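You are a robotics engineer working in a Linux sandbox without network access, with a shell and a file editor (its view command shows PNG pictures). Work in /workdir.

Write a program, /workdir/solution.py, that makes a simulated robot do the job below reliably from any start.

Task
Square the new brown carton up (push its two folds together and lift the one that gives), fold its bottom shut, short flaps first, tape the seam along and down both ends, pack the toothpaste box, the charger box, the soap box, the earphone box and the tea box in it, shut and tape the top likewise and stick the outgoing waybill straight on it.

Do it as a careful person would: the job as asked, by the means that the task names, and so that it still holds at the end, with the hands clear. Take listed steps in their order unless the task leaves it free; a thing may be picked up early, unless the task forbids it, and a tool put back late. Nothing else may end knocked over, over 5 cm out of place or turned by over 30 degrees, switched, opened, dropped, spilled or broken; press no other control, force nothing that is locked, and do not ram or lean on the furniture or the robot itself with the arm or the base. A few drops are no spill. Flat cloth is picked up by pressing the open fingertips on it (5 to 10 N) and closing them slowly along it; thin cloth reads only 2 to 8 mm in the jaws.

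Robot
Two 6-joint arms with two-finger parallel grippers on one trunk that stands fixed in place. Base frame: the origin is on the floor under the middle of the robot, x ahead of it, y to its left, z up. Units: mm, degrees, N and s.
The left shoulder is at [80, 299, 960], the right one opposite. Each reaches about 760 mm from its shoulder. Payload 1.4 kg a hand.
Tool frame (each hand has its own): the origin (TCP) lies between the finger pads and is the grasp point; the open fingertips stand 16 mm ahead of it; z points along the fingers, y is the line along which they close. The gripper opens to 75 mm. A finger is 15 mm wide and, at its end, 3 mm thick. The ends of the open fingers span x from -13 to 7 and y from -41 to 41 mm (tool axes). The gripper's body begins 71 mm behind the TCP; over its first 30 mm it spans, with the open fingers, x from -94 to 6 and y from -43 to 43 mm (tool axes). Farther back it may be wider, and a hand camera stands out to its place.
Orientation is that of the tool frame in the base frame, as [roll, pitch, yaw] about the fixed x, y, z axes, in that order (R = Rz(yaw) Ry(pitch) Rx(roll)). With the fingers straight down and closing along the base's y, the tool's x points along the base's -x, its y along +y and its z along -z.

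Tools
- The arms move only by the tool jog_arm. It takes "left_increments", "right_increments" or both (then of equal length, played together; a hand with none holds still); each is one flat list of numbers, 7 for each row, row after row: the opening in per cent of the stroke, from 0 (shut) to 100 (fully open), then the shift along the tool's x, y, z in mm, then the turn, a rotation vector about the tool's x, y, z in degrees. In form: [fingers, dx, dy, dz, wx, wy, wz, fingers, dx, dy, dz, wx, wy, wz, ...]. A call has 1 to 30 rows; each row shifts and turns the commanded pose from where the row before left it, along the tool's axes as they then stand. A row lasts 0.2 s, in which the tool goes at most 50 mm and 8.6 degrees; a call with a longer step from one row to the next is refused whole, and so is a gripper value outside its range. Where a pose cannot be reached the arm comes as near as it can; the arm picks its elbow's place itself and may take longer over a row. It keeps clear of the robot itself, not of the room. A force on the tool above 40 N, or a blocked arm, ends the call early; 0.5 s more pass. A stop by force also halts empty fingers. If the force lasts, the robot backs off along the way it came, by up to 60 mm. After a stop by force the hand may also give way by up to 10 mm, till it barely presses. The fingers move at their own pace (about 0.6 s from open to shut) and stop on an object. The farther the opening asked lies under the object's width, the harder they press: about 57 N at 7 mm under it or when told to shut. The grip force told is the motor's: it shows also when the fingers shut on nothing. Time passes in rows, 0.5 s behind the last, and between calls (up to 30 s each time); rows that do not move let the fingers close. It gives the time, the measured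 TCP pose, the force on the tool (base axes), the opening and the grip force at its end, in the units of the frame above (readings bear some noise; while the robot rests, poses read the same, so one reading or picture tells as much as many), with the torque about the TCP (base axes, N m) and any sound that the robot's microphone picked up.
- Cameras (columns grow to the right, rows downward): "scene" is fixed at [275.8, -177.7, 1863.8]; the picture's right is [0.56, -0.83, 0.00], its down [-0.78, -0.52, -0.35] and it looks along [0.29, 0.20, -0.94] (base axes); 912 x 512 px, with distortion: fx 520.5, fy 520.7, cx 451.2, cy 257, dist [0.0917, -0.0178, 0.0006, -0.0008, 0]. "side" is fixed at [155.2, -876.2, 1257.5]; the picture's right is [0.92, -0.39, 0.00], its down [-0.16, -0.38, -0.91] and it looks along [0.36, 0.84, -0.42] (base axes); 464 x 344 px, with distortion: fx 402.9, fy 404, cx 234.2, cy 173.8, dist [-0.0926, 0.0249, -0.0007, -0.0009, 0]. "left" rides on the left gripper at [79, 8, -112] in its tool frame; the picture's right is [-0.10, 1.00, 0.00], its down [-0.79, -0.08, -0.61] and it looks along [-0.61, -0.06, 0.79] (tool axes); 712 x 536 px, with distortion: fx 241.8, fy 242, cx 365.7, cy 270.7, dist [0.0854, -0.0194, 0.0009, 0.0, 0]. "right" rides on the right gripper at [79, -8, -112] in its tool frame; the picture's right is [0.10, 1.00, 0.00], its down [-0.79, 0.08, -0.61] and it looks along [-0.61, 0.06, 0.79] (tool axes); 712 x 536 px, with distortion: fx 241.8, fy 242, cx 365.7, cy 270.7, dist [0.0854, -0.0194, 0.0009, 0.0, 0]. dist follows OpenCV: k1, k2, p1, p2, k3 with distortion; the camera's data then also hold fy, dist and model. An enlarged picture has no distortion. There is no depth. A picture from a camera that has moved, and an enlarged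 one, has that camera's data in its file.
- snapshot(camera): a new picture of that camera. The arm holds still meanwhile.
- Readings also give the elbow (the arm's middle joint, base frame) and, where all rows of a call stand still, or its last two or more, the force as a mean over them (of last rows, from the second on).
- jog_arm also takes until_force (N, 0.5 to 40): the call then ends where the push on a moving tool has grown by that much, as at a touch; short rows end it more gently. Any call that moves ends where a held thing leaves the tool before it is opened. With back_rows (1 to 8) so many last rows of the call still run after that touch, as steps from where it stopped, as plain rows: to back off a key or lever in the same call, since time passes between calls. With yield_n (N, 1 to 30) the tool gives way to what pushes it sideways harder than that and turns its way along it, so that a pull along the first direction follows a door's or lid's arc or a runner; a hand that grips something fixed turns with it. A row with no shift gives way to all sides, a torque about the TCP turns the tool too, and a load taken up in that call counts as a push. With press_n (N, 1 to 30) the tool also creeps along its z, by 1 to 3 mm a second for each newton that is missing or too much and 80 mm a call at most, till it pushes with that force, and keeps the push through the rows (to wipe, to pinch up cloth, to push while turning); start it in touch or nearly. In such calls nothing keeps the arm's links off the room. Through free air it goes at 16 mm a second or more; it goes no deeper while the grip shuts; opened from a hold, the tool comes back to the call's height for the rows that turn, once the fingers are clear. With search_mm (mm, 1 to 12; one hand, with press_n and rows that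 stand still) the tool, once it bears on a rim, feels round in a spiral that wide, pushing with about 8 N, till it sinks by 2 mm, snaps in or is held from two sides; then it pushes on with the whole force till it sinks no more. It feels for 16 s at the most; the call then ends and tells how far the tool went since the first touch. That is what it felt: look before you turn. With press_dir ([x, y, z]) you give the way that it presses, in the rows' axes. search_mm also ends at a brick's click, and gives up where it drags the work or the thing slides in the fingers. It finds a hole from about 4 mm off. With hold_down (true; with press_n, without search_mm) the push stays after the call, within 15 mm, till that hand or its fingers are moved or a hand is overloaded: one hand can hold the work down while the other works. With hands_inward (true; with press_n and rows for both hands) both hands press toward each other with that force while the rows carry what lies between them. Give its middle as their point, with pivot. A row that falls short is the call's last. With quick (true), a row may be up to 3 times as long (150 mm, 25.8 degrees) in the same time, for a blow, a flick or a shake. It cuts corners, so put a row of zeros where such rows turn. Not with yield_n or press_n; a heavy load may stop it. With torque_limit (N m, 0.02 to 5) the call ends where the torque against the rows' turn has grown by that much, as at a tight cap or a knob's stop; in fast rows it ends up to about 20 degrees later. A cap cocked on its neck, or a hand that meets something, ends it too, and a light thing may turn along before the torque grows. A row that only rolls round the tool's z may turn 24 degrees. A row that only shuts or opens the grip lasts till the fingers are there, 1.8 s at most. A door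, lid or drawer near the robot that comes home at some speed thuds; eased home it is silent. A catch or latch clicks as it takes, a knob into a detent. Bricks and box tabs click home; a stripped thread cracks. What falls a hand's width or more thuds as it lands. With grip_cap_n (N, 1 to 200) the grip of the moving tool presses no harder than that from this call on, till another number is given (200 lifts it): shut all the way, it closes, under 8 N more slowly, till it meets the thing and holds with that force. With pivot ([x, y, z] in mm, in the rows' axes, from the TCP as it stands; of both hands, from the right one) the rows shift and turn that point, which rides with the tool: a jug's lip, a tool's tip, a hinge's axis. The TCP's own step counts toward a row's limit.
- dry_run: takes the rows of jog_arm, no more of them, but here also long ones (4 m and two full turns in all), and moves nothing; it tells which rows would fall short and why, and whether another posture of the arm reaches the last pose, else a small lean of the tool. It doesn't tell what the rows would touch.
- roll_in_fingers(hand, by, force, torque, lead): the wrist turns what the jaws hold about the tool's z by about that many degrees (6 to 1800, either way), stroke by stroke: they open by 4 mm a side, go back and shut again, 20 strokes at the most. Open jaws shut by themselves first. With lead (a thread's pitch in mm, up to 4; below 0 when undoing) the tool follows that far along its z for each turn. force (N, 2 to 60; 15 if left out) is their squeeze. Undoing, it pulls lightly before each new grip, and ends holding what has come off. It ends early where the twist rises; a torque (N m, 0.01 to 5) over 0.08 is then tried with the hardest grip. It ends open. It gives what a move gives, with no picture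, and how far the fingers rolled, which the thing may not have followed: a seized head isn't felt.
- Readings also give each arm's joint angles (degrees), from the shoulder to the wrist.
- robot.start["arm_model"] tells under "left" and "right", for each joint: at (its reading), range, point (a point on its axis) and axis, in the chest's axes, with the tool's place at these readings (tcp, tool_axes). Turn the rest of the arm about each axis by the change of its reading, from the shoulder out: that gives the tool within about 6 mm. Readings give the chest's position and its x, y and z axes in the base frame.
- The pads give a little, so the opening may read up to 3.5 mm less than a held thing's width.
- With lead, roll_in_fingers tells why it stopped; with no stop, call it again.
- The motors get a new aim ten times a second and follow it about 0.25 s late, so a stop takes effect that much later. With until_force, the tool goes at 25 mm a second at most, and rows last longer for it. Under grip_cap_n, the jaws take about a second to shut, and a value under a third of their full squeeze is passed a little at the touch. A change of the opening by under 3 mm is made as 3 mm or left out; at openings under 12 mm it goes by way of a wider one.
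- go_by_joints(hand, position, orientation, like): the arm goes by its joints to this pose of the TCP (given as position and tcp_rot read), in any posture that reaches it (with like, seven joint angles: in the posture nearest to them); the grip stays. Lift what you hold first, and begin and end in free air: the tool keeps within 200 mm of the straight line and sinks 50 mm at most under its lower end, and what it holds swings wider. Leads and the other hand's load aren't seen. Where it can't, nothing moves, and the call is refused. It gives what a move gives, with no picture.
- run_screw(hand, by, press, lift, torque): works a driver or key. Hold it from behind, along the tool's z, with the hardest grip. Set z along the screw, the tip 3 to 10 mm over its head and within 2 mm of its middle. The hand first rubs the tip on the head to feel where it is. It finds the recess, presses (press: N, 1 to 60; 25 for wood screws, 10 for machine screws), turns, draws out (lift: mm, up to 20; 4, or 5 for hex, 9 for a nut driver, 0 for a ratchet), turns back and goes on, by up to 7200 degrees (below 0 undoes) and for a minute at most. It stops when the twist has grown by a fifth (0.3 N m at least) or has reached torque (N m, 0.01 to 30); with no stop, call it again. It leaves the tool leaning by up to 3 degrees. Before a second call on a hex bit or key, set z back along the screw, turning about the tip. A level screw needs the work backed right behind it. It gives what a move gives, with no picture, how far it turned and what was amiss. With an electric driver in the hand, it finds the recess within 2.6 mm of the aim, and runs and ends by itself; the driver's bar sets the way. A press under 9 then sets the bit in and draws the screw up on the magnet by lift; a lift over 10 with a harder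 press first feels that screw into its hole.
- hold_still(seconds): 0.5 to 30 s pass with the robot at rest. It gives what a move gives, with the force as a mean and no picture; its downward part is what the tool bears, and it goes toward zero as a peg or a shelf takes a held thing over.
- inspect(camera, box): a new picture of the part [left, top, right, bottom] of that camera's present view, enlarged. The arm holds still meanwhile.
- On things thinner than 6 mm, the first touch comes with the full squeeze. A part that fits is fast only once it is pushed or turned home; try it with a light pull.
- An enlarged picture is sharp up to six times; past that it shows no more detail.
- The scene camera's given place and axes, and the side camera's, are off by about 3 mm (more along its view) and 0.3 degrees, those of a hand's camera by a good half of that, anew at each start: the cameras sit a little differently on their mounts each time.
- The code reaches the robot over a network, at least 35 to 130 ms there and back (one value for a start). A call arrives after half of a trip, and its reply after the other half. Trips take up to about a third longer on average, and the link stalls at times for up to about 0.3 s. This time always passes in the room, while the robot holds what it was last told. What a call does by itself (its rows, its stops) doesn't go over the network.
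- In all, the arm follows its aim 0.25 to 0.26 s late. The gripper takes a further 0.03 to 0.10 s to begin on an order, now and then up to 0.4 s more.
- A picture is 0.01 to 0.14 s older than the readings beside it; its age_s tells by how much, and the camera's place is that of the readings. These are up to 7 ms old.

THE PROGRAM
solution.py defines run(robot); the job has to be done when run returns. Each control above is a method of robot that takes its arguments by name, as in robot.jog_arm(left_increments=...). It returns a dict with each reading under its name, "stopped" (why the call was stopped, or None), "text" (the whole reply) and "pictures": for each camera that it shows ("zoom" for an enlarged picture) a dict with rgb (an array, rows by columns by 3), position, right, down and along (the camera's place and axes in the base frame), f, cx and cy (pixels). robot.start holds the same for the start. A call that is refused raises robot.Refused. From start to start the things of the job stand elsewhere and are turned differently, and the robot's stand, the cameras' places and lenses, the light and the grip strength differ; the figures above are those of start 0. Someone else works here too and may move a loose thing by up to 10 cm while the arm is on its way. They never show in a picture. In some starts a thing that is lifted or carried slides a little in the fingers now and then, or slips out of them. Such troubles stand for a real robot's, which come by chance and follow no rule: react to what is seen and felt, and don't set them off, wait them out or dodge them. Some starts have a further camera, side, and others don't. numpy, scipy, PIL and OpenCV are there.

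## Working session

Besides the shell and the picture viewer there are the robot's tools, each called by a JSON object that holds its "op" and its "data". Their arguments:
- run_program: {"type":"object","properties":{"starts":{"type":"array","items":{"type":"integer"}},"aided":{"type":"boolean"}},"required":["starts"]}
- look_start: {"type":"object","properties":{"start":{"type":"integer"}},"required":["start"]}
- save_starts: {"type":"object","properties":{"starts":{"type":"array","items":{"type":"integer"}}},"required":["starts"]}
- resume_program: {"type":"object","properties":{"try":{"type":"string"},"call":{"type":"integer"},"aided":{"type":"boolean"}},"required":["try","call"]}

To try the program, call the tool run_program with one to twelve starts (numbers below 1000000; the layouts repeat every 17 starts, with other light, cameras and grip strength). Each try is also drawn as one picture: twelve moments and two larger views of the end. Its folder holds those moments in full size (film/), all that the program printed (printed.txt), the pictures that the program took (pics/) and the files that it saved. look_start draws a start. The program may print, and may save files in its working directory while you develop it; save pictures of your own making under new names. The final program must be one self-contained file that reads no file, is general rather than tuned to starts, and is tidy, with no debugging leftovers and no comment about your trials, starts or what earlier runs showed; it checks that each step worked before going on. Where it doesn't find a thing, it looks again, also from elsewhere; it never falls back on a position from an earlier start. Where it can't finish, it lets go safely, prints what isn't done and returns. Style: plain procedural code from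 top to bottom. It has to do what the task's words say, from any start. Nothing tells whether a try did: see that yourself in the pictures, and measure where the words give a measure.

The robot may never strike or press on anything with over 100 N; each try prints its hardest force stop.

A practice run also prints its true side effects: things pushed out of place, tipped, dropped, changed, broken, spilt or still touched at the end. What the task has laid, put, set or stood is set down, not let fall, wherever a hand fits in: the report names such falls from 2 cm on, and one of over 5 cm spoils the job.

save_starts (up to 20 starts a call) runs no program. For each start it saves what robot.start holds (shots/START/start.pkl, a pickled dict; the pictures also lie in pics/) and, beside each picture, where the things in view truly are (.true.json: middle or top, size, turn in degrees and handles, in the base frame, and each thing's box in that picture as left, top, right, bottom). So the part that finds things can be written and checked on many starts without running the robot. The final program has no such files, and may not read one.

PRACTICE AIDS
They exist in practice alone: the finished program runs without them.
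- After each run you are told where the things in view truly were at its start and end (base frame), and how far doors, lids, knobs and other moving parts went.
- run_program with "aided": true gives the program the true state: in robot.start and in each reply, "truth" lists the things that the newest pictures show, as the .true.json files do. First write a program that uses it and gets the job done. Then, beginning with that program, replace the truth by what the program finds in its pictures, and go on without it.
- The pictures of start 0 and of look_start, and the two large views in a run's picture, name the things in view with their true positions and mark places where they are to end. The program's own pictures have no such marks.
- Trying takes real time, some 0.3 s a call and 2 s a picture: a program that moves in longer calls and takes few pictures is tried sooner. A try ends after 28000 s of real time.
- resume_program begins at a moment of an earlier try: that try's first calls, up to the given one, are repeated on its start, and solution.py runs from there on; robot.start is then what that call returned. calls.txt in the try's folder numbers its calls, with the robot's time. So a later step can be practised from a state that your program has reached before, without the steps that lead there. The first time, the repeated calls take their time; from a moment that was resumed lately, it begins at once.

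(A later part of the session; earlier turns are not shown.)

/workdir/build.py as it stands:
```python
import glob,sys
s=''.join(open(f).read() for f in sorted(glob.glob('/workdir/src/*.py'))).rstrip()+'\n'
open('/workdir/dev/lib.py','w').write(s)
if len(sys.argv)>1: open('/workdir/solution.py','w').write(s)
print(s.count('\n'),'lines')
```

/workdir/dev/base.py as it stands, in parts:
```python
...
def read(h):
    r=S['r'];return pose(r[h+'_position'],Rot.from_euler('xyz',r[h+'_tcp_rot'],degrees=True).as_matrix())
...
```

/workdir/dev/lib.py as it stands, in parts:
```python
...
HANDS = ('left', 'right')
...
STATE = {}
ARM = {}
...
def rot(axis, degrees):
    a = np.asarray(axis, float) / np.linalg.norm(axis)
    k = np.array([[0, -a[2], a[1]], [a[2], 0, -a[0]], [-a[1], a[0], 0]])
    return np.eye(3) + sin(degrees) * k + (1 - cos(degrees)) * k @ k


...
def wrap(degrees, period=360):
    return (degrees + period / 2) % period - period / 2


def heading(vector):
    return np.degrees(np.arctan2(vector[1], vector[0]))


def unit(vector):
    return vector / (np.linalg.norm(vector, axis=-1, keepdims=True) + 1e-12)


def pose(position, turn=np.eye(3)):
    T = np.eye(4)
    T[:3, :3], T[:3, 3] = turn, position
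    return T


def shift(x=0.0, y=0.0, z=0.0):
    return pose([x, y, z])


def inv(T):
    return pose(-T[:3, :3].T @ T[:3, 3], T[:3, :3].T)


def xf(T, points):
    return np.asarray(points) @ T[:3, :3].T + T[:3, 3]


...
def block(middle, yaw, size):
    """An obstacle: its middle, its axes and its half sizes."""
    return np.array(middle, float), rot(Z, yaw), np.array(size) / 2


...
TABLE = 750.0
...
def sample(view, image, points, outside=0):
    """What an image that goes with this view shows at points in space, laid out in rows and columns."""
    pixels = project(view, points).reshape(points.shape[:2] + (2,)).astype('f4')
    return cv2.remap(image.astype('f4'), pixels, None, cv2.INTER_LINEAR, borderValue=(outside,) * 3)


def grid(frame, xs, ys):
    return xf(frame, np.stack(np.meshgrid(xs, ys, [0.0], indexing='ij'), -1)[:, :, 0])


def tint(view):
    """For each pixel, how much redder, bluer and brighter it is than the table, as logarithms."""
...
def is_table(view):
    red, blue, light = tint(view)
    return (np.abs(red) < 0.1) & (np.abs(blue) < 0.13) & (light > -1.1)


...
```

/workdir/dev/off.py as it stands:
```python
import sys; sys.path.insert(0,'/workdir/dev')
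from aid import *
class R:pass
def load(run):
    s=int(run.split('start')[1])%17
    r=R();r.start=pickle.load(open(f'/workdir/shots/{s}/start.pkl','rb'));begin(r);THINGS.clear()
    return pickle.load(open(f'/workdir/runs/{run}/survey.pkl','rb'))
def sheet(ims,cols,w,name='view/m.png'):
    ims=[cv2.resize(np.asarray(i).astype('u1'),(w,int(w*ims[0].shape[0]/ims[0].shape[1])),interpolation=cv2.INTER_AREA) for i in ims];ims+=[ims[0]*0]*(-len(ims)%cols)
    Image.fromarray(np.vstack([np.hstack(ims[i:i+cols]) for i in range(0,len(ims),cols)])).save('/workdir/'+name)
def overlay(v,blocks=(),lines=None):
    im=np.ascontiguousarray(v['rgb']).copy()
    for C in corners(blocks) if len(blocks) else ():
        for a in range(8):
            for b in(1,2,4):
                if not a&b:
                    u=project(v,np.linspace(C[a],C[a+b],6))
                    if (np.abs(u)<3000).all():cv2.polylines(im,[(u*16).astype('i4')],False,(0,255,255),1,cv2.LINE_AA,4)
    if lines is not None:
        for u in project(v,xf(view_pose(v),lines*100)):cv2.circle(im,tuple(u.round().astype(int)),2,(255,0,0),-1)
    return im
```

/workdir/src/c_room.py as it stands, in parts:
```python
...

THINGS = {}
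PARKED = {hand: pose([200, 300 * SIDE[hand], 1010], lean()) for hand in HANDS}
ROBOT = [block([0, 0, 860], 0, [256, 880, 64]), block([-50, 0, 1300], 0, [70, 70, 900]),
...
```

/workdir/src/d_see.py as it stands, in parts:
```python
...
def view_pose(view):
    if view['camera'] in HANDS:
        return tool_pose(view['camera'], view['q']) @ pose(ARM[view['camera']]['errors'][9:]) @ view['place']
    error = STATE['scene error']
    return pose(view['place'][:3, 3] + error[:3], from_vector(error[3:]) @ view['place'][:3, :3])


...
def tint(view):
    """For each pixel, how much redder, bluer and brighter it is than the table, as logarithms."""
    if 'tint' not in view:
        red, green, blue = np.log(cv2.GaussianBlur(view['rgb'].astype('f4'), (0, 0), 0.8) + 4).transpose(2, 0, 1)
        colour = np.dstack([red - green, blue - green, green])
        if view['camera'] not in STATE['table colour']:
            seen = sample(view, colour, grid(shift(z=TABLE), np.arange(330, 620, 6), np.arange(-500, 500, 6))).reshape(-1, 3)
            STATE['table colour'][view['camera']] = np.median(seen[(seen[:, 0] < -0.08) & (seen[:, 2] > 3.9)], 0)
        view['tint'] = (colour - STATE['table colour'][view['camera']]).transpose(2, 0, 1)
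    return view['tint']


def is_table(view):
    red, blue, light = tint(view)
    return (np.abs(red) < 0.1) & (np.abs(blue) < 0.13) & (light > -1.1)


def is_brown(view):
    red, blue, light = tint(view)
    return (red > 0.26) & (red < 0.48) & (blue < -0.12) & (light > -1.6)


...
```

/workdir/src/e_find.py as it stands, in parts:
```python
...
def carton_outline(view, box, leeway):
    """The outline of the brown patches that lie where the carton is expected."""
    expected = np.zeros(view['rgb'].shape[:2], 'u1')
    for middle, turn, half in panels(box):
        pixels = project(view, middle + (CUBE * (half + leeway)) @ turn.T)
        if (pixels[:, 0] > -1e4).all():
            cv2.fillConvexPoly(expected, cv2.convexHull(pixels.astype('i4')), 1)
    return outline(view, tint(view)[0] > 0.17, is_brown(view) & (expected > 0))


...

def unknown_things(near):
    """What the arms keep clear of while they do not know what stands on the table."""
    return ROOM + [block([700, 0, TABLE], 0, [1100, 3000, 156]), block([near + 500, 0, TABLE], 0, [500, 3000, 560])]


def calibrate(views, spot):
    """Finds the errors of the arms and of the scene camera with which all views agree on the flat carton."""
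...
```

View /workdir/view/m.png

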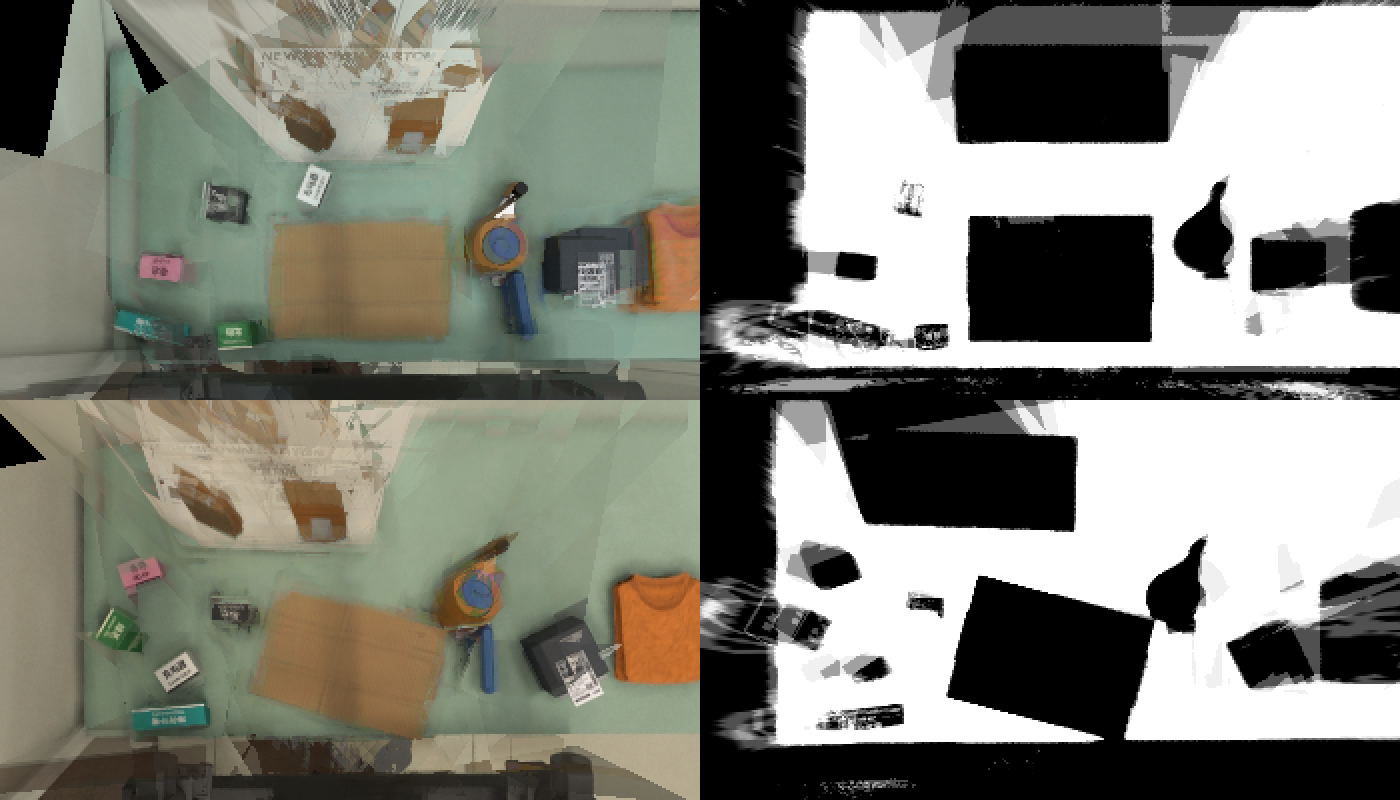

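```bash
cd /workdir; cat >> dev/off.py <<'E'
def loadcal(run):
    spot,views,tr=load(run);p,e,a=pickle.load(open('/workdir/view/cal.pkl','rb'))[run];STATE['scene error']=e
    for h in HANDS:ARM[h]['errors']=a[h]
    return p,views,tr
E
python3 - <<'E'
import sys; sys.path.insert(0,'/workdir/dev')
from off import *
for run in('047_start5','047_start11','047_start16'):
    p,views,tr=loadcal(run)
    F=pose([p[0],p[1],750],rot(Z,p[2]));ring=np.concatenate([grid(F,np.arange(-170,170,5),[s*140,s*145,s*150]) for s in(1,-1)])
    c=tr['charger box'];top=grid(pose(np.array(c['centre'])+[0,0,17],rot(Z,c['yaw'])),np.linspace(-20,20,9),np.linspace(-12,12,9))
    o=[]
    for v in views[:1]+views[2::2]:
        T=tint(v).transpose(1,2,0);a=sample(v,T,ring,np.nan).reshape(-1,3);a=a[abs(a[:,0])<0.12];b=np.median(sample(v,T,top,np.nan).reshape(-1,3),0)
        o.append(v['camera'][0]+'[%.0f %.0f %.0f sd %.0f %.0f | %.0f %.0f]'%(*np.median(a,0)*100,*a.std(0)[:2]*100,*b[:2]*100))
    print(run,{k:(v*100).round() for k,v in STATE['table colour'].items()},*o)
E
```

```text
047_start5 {'scene': array([-14., -13., 500.], dtype=float32), 'left': array([-19., -10., 507.], dtype=float32), 'right': array([-16., -13., 488.], dtype=float32)} s[-2 -1 -21 sd 2 1 | 15 12] l[-2 -1 -27 sd 3 1 | 14 8] l[-3 -1 -20 sd 3 1 | 14 8] l[-2 -1 -38 sd 4 2 | 14 8] l[-2 -1 -28 sd 4 2 | 14 9] l[-2 -0 -24 sd 2 1 | 14 9] l[-2 -1 -15 sd 2 1 | 14 8] r[-1 -1 -18 sd 3 2 | 15 9] r[-1 -1 -18 sd 4 2 | 15 8] r[-1 -0 -5 sd 2 1 | 15 9] r[-1 0 -16 sd 2 1 | 15 9] r[-1 0 -4 sd 2 1 | 15 9]
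047_start11 {'scene': array([-10., -16., 495.], dtype=float32), 'left': array([-11., -16., 498.], dtype=float32), 'right': array([ -9., -21., 489.], dtype=float32)} s[0 -0 -2 sd 2 2 | 14 8] l[-0 -1 1 sd 3 1 | nan nan] l[-0 -1 3 sd 1 1 | nan nan] l[0 -1 -10 sd 4 2 | nan nan] l[-0 -1 -5 sd 3 1 | 15 8] l[0 -1 11 sd 3 1 | 15 10] l[nan nan nan sd nan nan | 14 8] r[-0 -0 -0 sd 1 1 | 14 8] r[-0 -0 -13 sd 2 1 | 15 9] r[-0 1 4 sd 2 1 | nan nan] r[0 1 3 sd 2 1 | nan nan] r[0 0 -4 sd 3 1 | nan nan]
047_start16 {'scene': array([ -9., -19., 497.], dtype=float32), 'left': array([-16., -14., 509.], dtype=float32), 'right': array([-16., -17., 483.], dtype=float32)} s[1 0 12 sd 1 1 | 15 9] l[1 -1 8 sd 3 2 | nan nan] l[1 -1 3 sd 3 2 | nan nan] l[-0 -2 -8 sd 4 2 | nan nan] l[7 -5 -7 sd 5 2 | nan nan] l[1 -1 -8 sd 2 2 | 15 7] l[nan nan nan sd nan nan | nan nan] r[0 0 12 sd 2 1 | 15 8] r[1 0 9 sd 4 2 | 15 8] r[1 1 21 sd 3 2 | 15 9] r[1 1 11 sd 1 1 | nan nan] r[1 1 27 sd 1 1 | nan nan]
numpy/_core/fromnumeric.py:3860: RuntimeWarning: Mean of empty slice.
  return _methods._mean(a, axis=axis, dtype=dtype,
numpy/_core/_methods.py:136: RuntimeWarning: invalid value encountered in divide
  ret = um.true_divide(
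numpy/_core/_methods.py:222: RuntimeWarning: Degrees of freedom <= 0 for slice
  ret = _var(a, axis=axis, dtype=dtype, out=out, ddof=ddof,
numpy/_core/_methods.py:180: RuntimeWarning: invalid value encountered in divide
  arrmean = um.true_divide(arrmean, div, out=arrmean,
numpy/_core/_methods.py:211: RuntimeWarning: invalid value encountered in divide
  ret = um.true_divide(
```

```bash
cd /workdir; python3 - <<'E' 2>/dev/null
import sys; sys.path.insert(0,'/workdir/dev')
from off import *
p,views,tr=loadcal('047_start5')
c=tr['charger box'];P=grid(pose(np.array(c['centre'])-[0,0,17],rot(Z,c['yaw'])),np.linspace(-20,20,9),np.linspace(-12,12,9))
k=[i for i,v in enumerate(views) if sample(v,is_table(v),P).mean()>0.2];print(k,[np.median(sample(views[i],tint(views[i]).transpose(1,2,0),P).reshape(-1,3),0)*100 for i in k])
ims=[]
for i in k[:2]:
    v=views[i];ims+=[overlay(v,[block(c['centre'],c['yaw'],c['size'])]),np.dstack([is_table(v)*255]*3)]
sheet(ims,4,356)
E
```

```text
[3, 4, 7, 12, 13, 14, 15, 16, 17, 18, 19, 20] [array([7.7, 3.3, 0. ], dtype=float32), array([ 9.3,  3.9, -4.3], dtype=float32), array([   9.3,    3.7, -132. ], dtype=float32), array([9.5, 3.8, 1.7], dtype=float32), array([  7. ,   3.9, -31.3], dtype=float32), array([  7.3,   3.9, -28.3], dtype=float32), array([  7.6,   2.4, -39.5], dtype=float32), array([  8.2,   4. , -35.8], dtype=float32), array([12.7,  7.2, -3.7], dtype=float32), array([  9.5,   5. , -18.6], dtype=float32), array([14. ,  8.1, -6.4], dtype=float32), array([ 11.3,   6.9, -13.7], dtype=float32)]
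```

View /workdir/view/m.png

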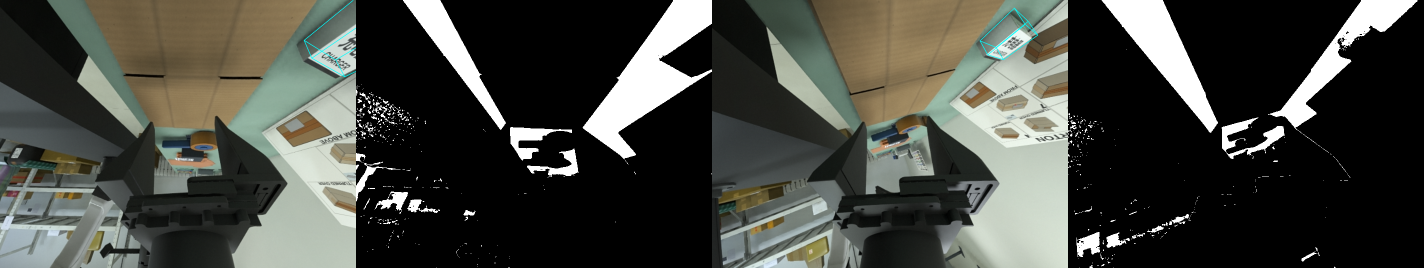

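```bash
cd /workdir; python3 - <<'E'
p='/workdir/src/d_see.py';s=open(p).read()
s=s.replace("""            STATE['table colour'][view['camera']] = np.median(seen[(seen[:, 0] < -0.08) & (seen[:, 2] > 3.9)], 0)
""","""            seen = seen[(seen[:, 2] > 3.9) & (np.abs(seen[:, :2] - TABLE_GREEN).max(1) < 0.14)]
            alike = (np.abs(seen[::8, None, :2] - seen[:, :2]).max(2) < 0.025)
            STATE['table colour'][view['camera']] = np.median(seen[alike[np.argmax(alike.sum(1))]], 0)
""").replace("SIGHT = ","TABLE_GREEN = np.array([-0.19, -0.17])\nSIGHT = ")
s=s.replace("""def is_table(view):
    red, blue, light = tint(view)
    return (np.abs(red) < 0.1) & (np.abs(blue) < 0.13) & (light > -1.1)""","""def is_table(view, within=0.11):
    red, blue, light = tint(view)
    return (np.hypot(red, blue) < within) & (light > -1.1)""")
s=s.replace("(red > 0.26) & (red < 0.48) & (blue < -0.12) & (light > -1.6)","(red > 0.18) & (blue < -0.08) & (np.abs(red - blue - 0.58) < 0.25) & (light > -1.6)")
open(p,'w').write(s)
p='/workdir/src/e_find.py';s=open(p).read()
s=s.replace("tint(view)[0] > 0.17,","tint(view)[0] - tint(view)[1] > 0.28,")
s=s.replace('''def unknown_things''','''def unhidden(view, points):
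    """How much a view counts at each point: nothing where its own gripper is in the way, little where it looks askew."""
    T = view_pose(view)
    rays = unit(points - T[:3, 3])
    weight = sample(view, np.ones(view['rgb'].shape[:2]), points) * rays[..., 2] ** 4
    if view['camera'] in HANDS:
        x, y, z = np.moveaxis(rays @ (T @ inv(view['place']))[:3, :3], -1, 0)
        weight *= (x > -0.56 * z) | (np.abs(y) > 1.15 * z)
    return weight


def likeness(views, points, colour):
    """How much the views agree that this colour is seen at each point."""
    total, weights = 0, 0.05
    for view in views:
        weight = unhidden(view, points)
        seen = cv2.GaussianBlur(sample(view, tint(view).transpose(1, 2, 0), points), (0, 0), 1.2)
        spread = np.array([0.07, 0.06, 0.45]) + 0.3 * np.abs(colour)
        total, weights = total + weight * np.exp(-(((seen - colour) / spread) ** 2).sum(2) / 2), weights + weight
    return total / weights


def covers(part, points, margin=0):
    x, y = np.moveaxis(np.abs(points[..., :2] - part['at']), -1, 0)
    length, width = np.array(part['size'][:2]) / 2 + margin
    return np.hypot(x, y) < length if part.get('round') else (x < length) & (y < width)


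def search(name, views, middle, reach):
    """Where a thing's colours are seen best with bare table round them, and how well."""
    parts, span = SHAPES[name], 4 * (max(abs(part['at'][0]) + part['size'][0] // 2 for part in SHAPES[name]) // 4 + 7)
    xs, ys = (np.arange(m - r - span, m + r + span, 4.0) for m, r in zip(middle, reach))
    maps = [likeness(views, grid(shift(z=TABLE + part['size'][2]), xs, ys), part['colour']) for part in parts]
    maps.append(likeness(views, grid(shift(z=TABLE + 15), xs, ys), np.zeros(3)))
    best, inner = (-1, None), int(span // 4)
    for yaw in range(-90, 90, 10):
        local = grid(pose(np.zeros(3), rot(Z, -yaw)), *[np.arange(-span, span + 1, 4)] * 2)
        masks = [covers(part, local, -4) & ~np.any([covers(top, local) for top in parts[k + 1:]] + [local[..., 2] > 0], 0)
                 for k, part in enumerate(parts)]
        masks.append(np.any([covers(part, local, 24) for part in parts], 0) & ~np.any([covers(part, local, 8) for part in parts], 0))
        means = [cv2.filter2D(image, -1, mask / mask.sum())[inner:-inner, inner:-inner] for image, mask in zip(maps, masks)]
        score = np.prod(np.maximum(means, 0), 0) ** (1 / len(means))
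        i, j = np.unravel_index(np.argmax(score), score.shape)
        if score[i, j] > best[0]:
            best = score[i, j], pose([xs[i + inner], ys[j + inner], TABLE], rot(Z, yaw))
    return best


def rim(part):
    """Points along the edge of a part's top, and the directions that lead outward there."""
    length, width, height = part['size']
    if part.get('round'):
        outward = np.array([rot(Z, angle) @ X for angle in range(0, 360, 10)])
        points = outward * length / 2
    else:
        sides = [(s * X, Y, length, width) for s in (-1, 1)] + [(s * Y, X, width, length) for s in (-1, 1)]
        outward = np.repeat([side[0] for side in sides], 12, 0)
        points = np.array([out * far / 2 + t * along * wide for out, along, far, wide in sides for t in np.linspace(-0.44, 0.44, 12)])
    return points + [*part['at'], height], outward


def sharpen(parts, T, views):
    """Shifts and turns a pose until the edges of the parts' tops lie on the edges in the pictures."""
    points, outward = map(np.concatenate, zip(*map(rim, parts)))
    weights = [unhidden(view, xf(T, points)[None]) for view in views]
    for step, turn in ((2.5, 3), (1.2, 1.5), (0.5, 0.6)):
        tries = [T @ pose([step * x, step * y, 0], rot(Z, turn * w)) for x in range(-3, 4) for y in range(-3, 4) for w in range(-3, 4)]
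        sides = [np.array([xf(M, points + s * (0.7 + 0.7 * step) * outward) for M in tries]) for s in (-1, 1)]
        score = 0
        for view, weight in zip(views, weights):
            if weight.mean() > 0.3 * max(map(np.mean, weights)):
                inside, outside = (sample(view, tint(view).transpose(1, 2, 0), side) for side in sides)
                score = score + (np.tanh(np.linalg.norm((inside - outside) * [3, 3, 1], axis=2)) * weight).sum(1)
        T = tries[int(np.argmax(score))]
    return T


def unknown_things''')
open(p,'w').write(s)
p='/workdir/src/c_room.py';s=open(p).read()
s=s.replace("THINGS = {}\n","""# A thing's parts: where they lie in its frame, their length, width and top, and their colour beside the table's.
SHAPES = {
    'toothpaste box': [dict(at=(0, 0), size=(145, 40, 34), colour=(-0.42, 0.06, -0.1))],
    'charger box': [dict(at=(0, 0), size=(75, 52, 34), colour=(0.14, 0.08, 0.25))],
    'soap box': [dict(at=(0, 0), size=(80, 52, 30), colour=(0.56, 0.24, -0.25))],
    'earphone box': [dict(at=(0, 0), size=(72, 50, 28), colour=(0.14, 0.09, -0.95))],
    'tea box': [dict(at=(0, 0), size=(68, 50, 40), colour=(-0.25, -0.28, -0.25))],
    'gun': [dict(at=(0, 0), size=(130, 22, 43), colour=(-0.3, 0.5, -0.5)),
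            dict(at=(124.5, 27.4), size=(108, 108, 52), colour=(0.64, -0.5, -0.25), round=True),
            dict(at=(124.5, 27.4), size=(76, 76, 54), colour=(-0.3, 0.5, -0.4), round=True)],
    'feeder': [dict(at=(0, 0), size=(118, 120, 75), colour=(0.1, 0.17, -0.95)),
               dict(at=(-36, 0), size=(94, 60, 75), colour=(0.14, 0.08, 0.2))],
}
BOXES = [name for name in SHAPES if name.endswith('box')]
THINGS = {}
""")
open(p,'w').write(s)
E
python3 build.py; cat > an13.py <<'E'
import sys; sys.path.insert(0,'/workdir/dev')
from off import *
CAL={};ims=[]
for run in('047_start5','047_start11','047_start16','046_start9','046_start0'):
    spot,views,tr=load(run);c=tr['new brown carton'];true=np.r_[np.array(c['centre'][:2])-75*rot(Z,c['yaw']+180)[:2,0],c['yaw']+180]
    p,g=calibrate(views[1:],spot);CAL[run]=(p,STATE['scene error'],{h:ARM[h]['errors'] for h in HANDS})
    print(run,p-true,np.median(abs(g)).round(2));t=time.time();B=[]
    for n in SHAPES:
        sc,T=search(n,views,(p[0]+60,p[1]+(200 if n in BOXES else -380)),(280,330 if n in BOXES else 200));T2=sharpen(SHAPES[n],T,views)
        k={'gun':'blue tape gun','feeder':'outgoing waybill'}.get(n,n);at={'gun':[93.9,16.4,0],'feeder':[-36,0,0]}.get(n,[0,0,0])
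        e=lambda T:np.r_[(xf(T,at)-tr[k]['centre'])[:2],wrap(heading(T[:,0])-tr[k]['yaw']-90*(n=='feeder'),180)].round() if k in tr else ''
        print('  ',n[:5],'%.2f'%sc,e(T2),end='');B+=[block(xf(T2,[*a['at'],a['size'][2]]),heading(T2[:,0]),[*a['size'][:2],0]) for a in SHAPES[n]]
    print(' %.1f s'%(time.time()-t));ims+=[overlay(views[-1],B)[:330]]
pickle.dump(CAL,open('view/cal.pkl','wb'));sheet(ims[:4],2,712)
E
python3 an13.py
```

```text
955 lines
047_start5 [-6.1 -3.2  0.2] 0.96
   tooth 0.30 [16. -9. 22.]   charg 0.82 [-6. -2. -0.]   soap  0.78 [-7. -3.  0.]   earph 0.76 [-6. -4.  1.]   tea b 0.59 [-7. -4. -0.]   gun 0.42 [ 0. -3. -1.]   feede 0.69 [-6. -3.  1.] 6.5 s
047_start11 [-5.   5.3  0.4] 0.84
   tooth 0.47 [ -5. -32.  -1.]   charg 0.72 [-7.  7.  1.]   soap  0.68 [-6.  7. -0.]   earph 0.81 [-6.  6.  0.]   tea b 0.58 [-10.   2.   1.]   gun 0.49    feede 0.67 [-3.  4.  0.] 6.4 s
047_start16 [ 1.7 -4.8 -0.8] 0.88
   tooth 0.47 [ 4. -5.  0.]   charg 0.80 [ 1.  1. -1.]   soap  0.69 [ 4. -5. -0.]   earph 0.81 [ 4. -5. -0.]   tea b 0.57 [ 4. -5.  0.]   gun 0.38    feede 0.65 [-2. -7.  0.] 6.1 s
046_start9 [-11.6  -8.3  -2.2] 0.84
   tooth 0.26 [ 290. -138.  -65.]   charg 0.83 [-13. -10.   0.]   soap  0.27 [ -3. -19.  -4.]   earph 0.68 [-11. -13.  -0.]   tea b 0.57 [-18. -23. -88.]   gun 0.46 [-6. -8. -1.]   feede 0.44 [267. -41.  74.] 4.0 s
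046_start0 [-10.4  -8.5  -1.1] 0.79
   tooth 0.56 [-8. -8.  2.]   charg 0.77 [-7. -4. -1.]   soap  0.72 [-6. -9. -1.]   earph 0.76 [-10. -13.  -0.]   tea b 0.66 [-15. -13.  -1.]   gun 0.46    feede 0.62 [-13.  -6.  -1.] 4.1 s
```

View /workdir/view/m.png

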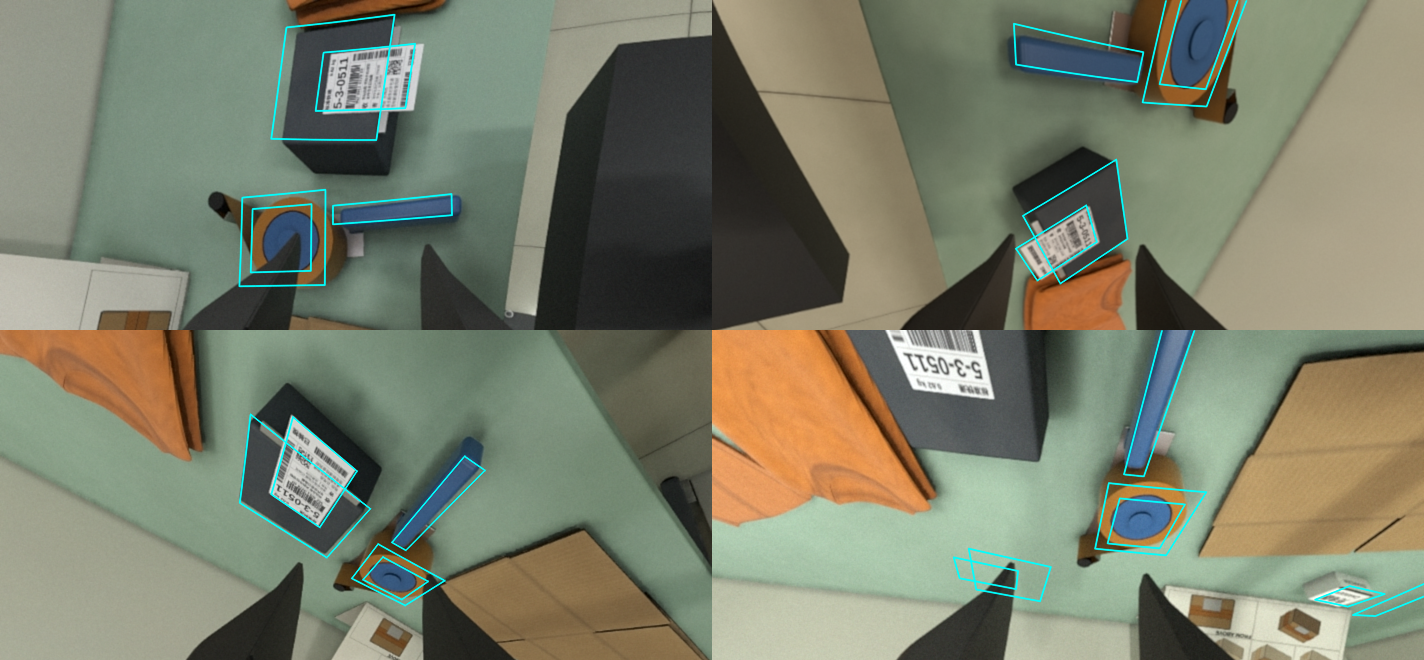

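```bash
cd /workdir; python3 - <<'E' 2>/dev/null
import sys; sys.path.insert(0,'/workdir/dev')
from off import *
ims=[]
for run in('047_start16','047_start5'):
    p,views,tr=loadcal(run)
    for n,z,x0,x1,y0,y1 in(('gun',793,-90,260,-60,100),('gun',802,-90,260,-60,100),('feeder',825,-130,220,-80,80)):
        T=sharpen(SHAPES[n],search(n,views,(p[0]+60,p[1]-380),(280,200))[1],views);T[2,3]=z
        P=grid(T,np.arange(x0,x1,.5),np.arange(y1,y0,-.5)).transpose(1,0,2)
        w=[unhidden(v,P).mean()*(v['camera']!='scene') for v in views];v=views[int(np.argmax(w))]
        im=np.ascontiguousarray(sample(v,v['rgb'],np.ascontiguousarray(P)).astype('u1'))
        for x in range(x0,x1,10):
            for y in range(y0,y1,10):im[(y1-y)*2-1,(x-x0)*2]=(255,0,0) if x%50 and y%50 else (255,255,0)
        cv2.circle(im,(-x0*2,y1*2),3,(255,0,255));ims.append(im)
sheet([ims[i] for i in(0,3,1,4,2,5)],2,700)
E
```

```text
(no output)
```

View /workdir/view/m.png

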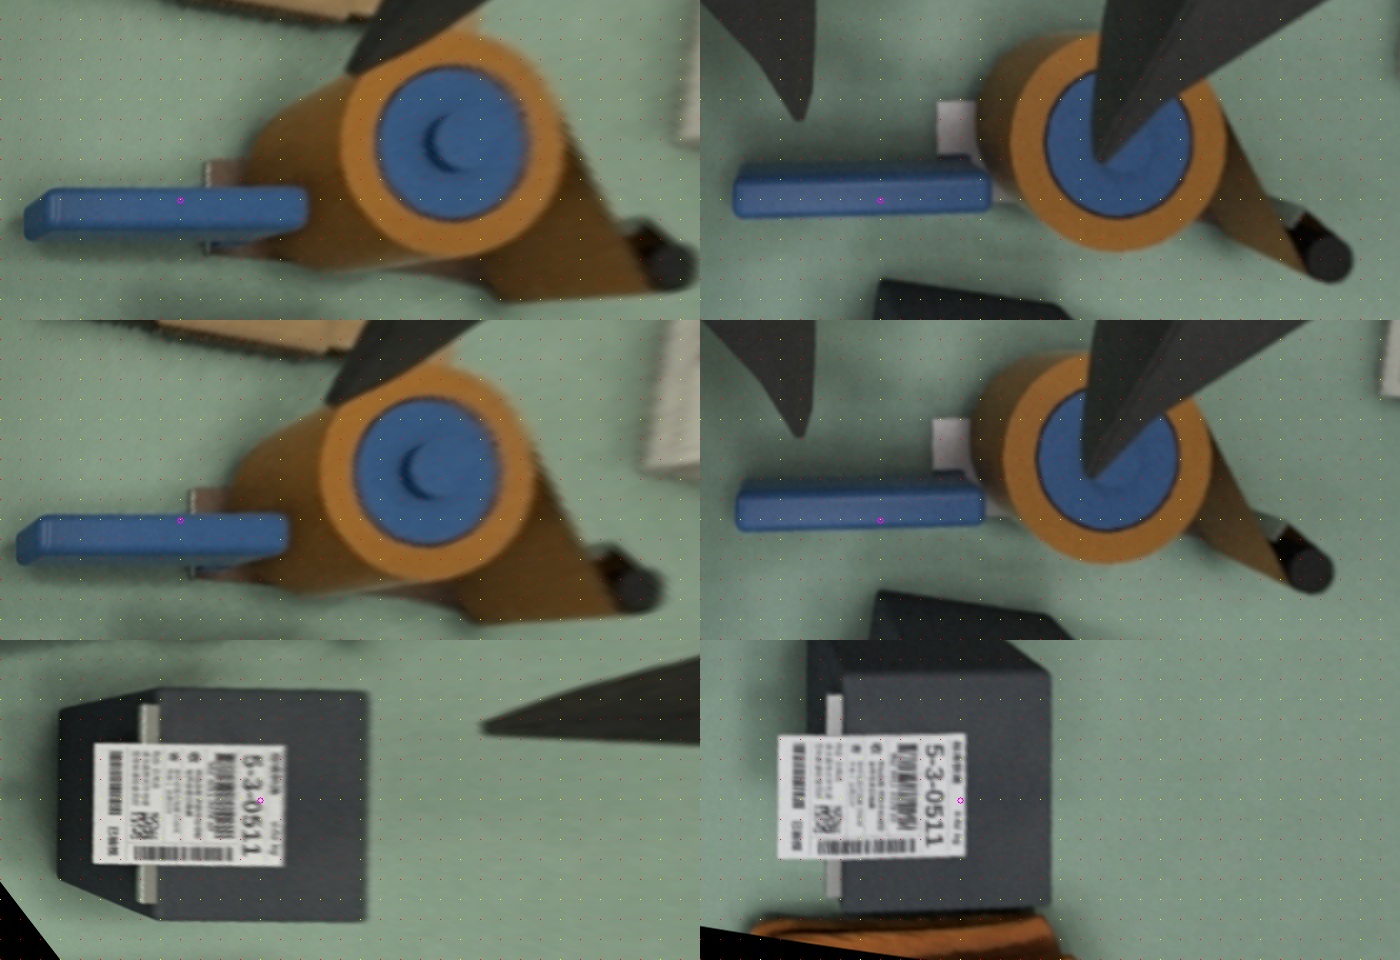

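```bash
cd /workdir; ls; wc -l src/*.py dev/*.py
```

```text
an1.py
an10.py
an11.py
an12.py
an13.py
an2.py
an3.py
an4.py
an5.py
an6.py
an7.py
an8.py
an9.py
build.py
dev
mont.py
pics
runs
shots
solution.py
src
start0
t1.py
t2.py
t3.py
t4.py
t5.py
t6.py
t7.py
t8.py
t9.py
view
   106 src/a_base.py
   337 src/b_arm.py
    60 src/c_carton.py
    52 src/c_room.py
   155 src/d_see.py
   155 src/e_find.py
    90 src/g_open.py
    59 dev/aid.py
   119 dev/base.py
   155 dev/exp.py
   955 dev/lib.py
    25 dev/off.py
    65 dev/plan.py
     7 dev/truths.py
    79 dev/vis.py
  2419 total
```

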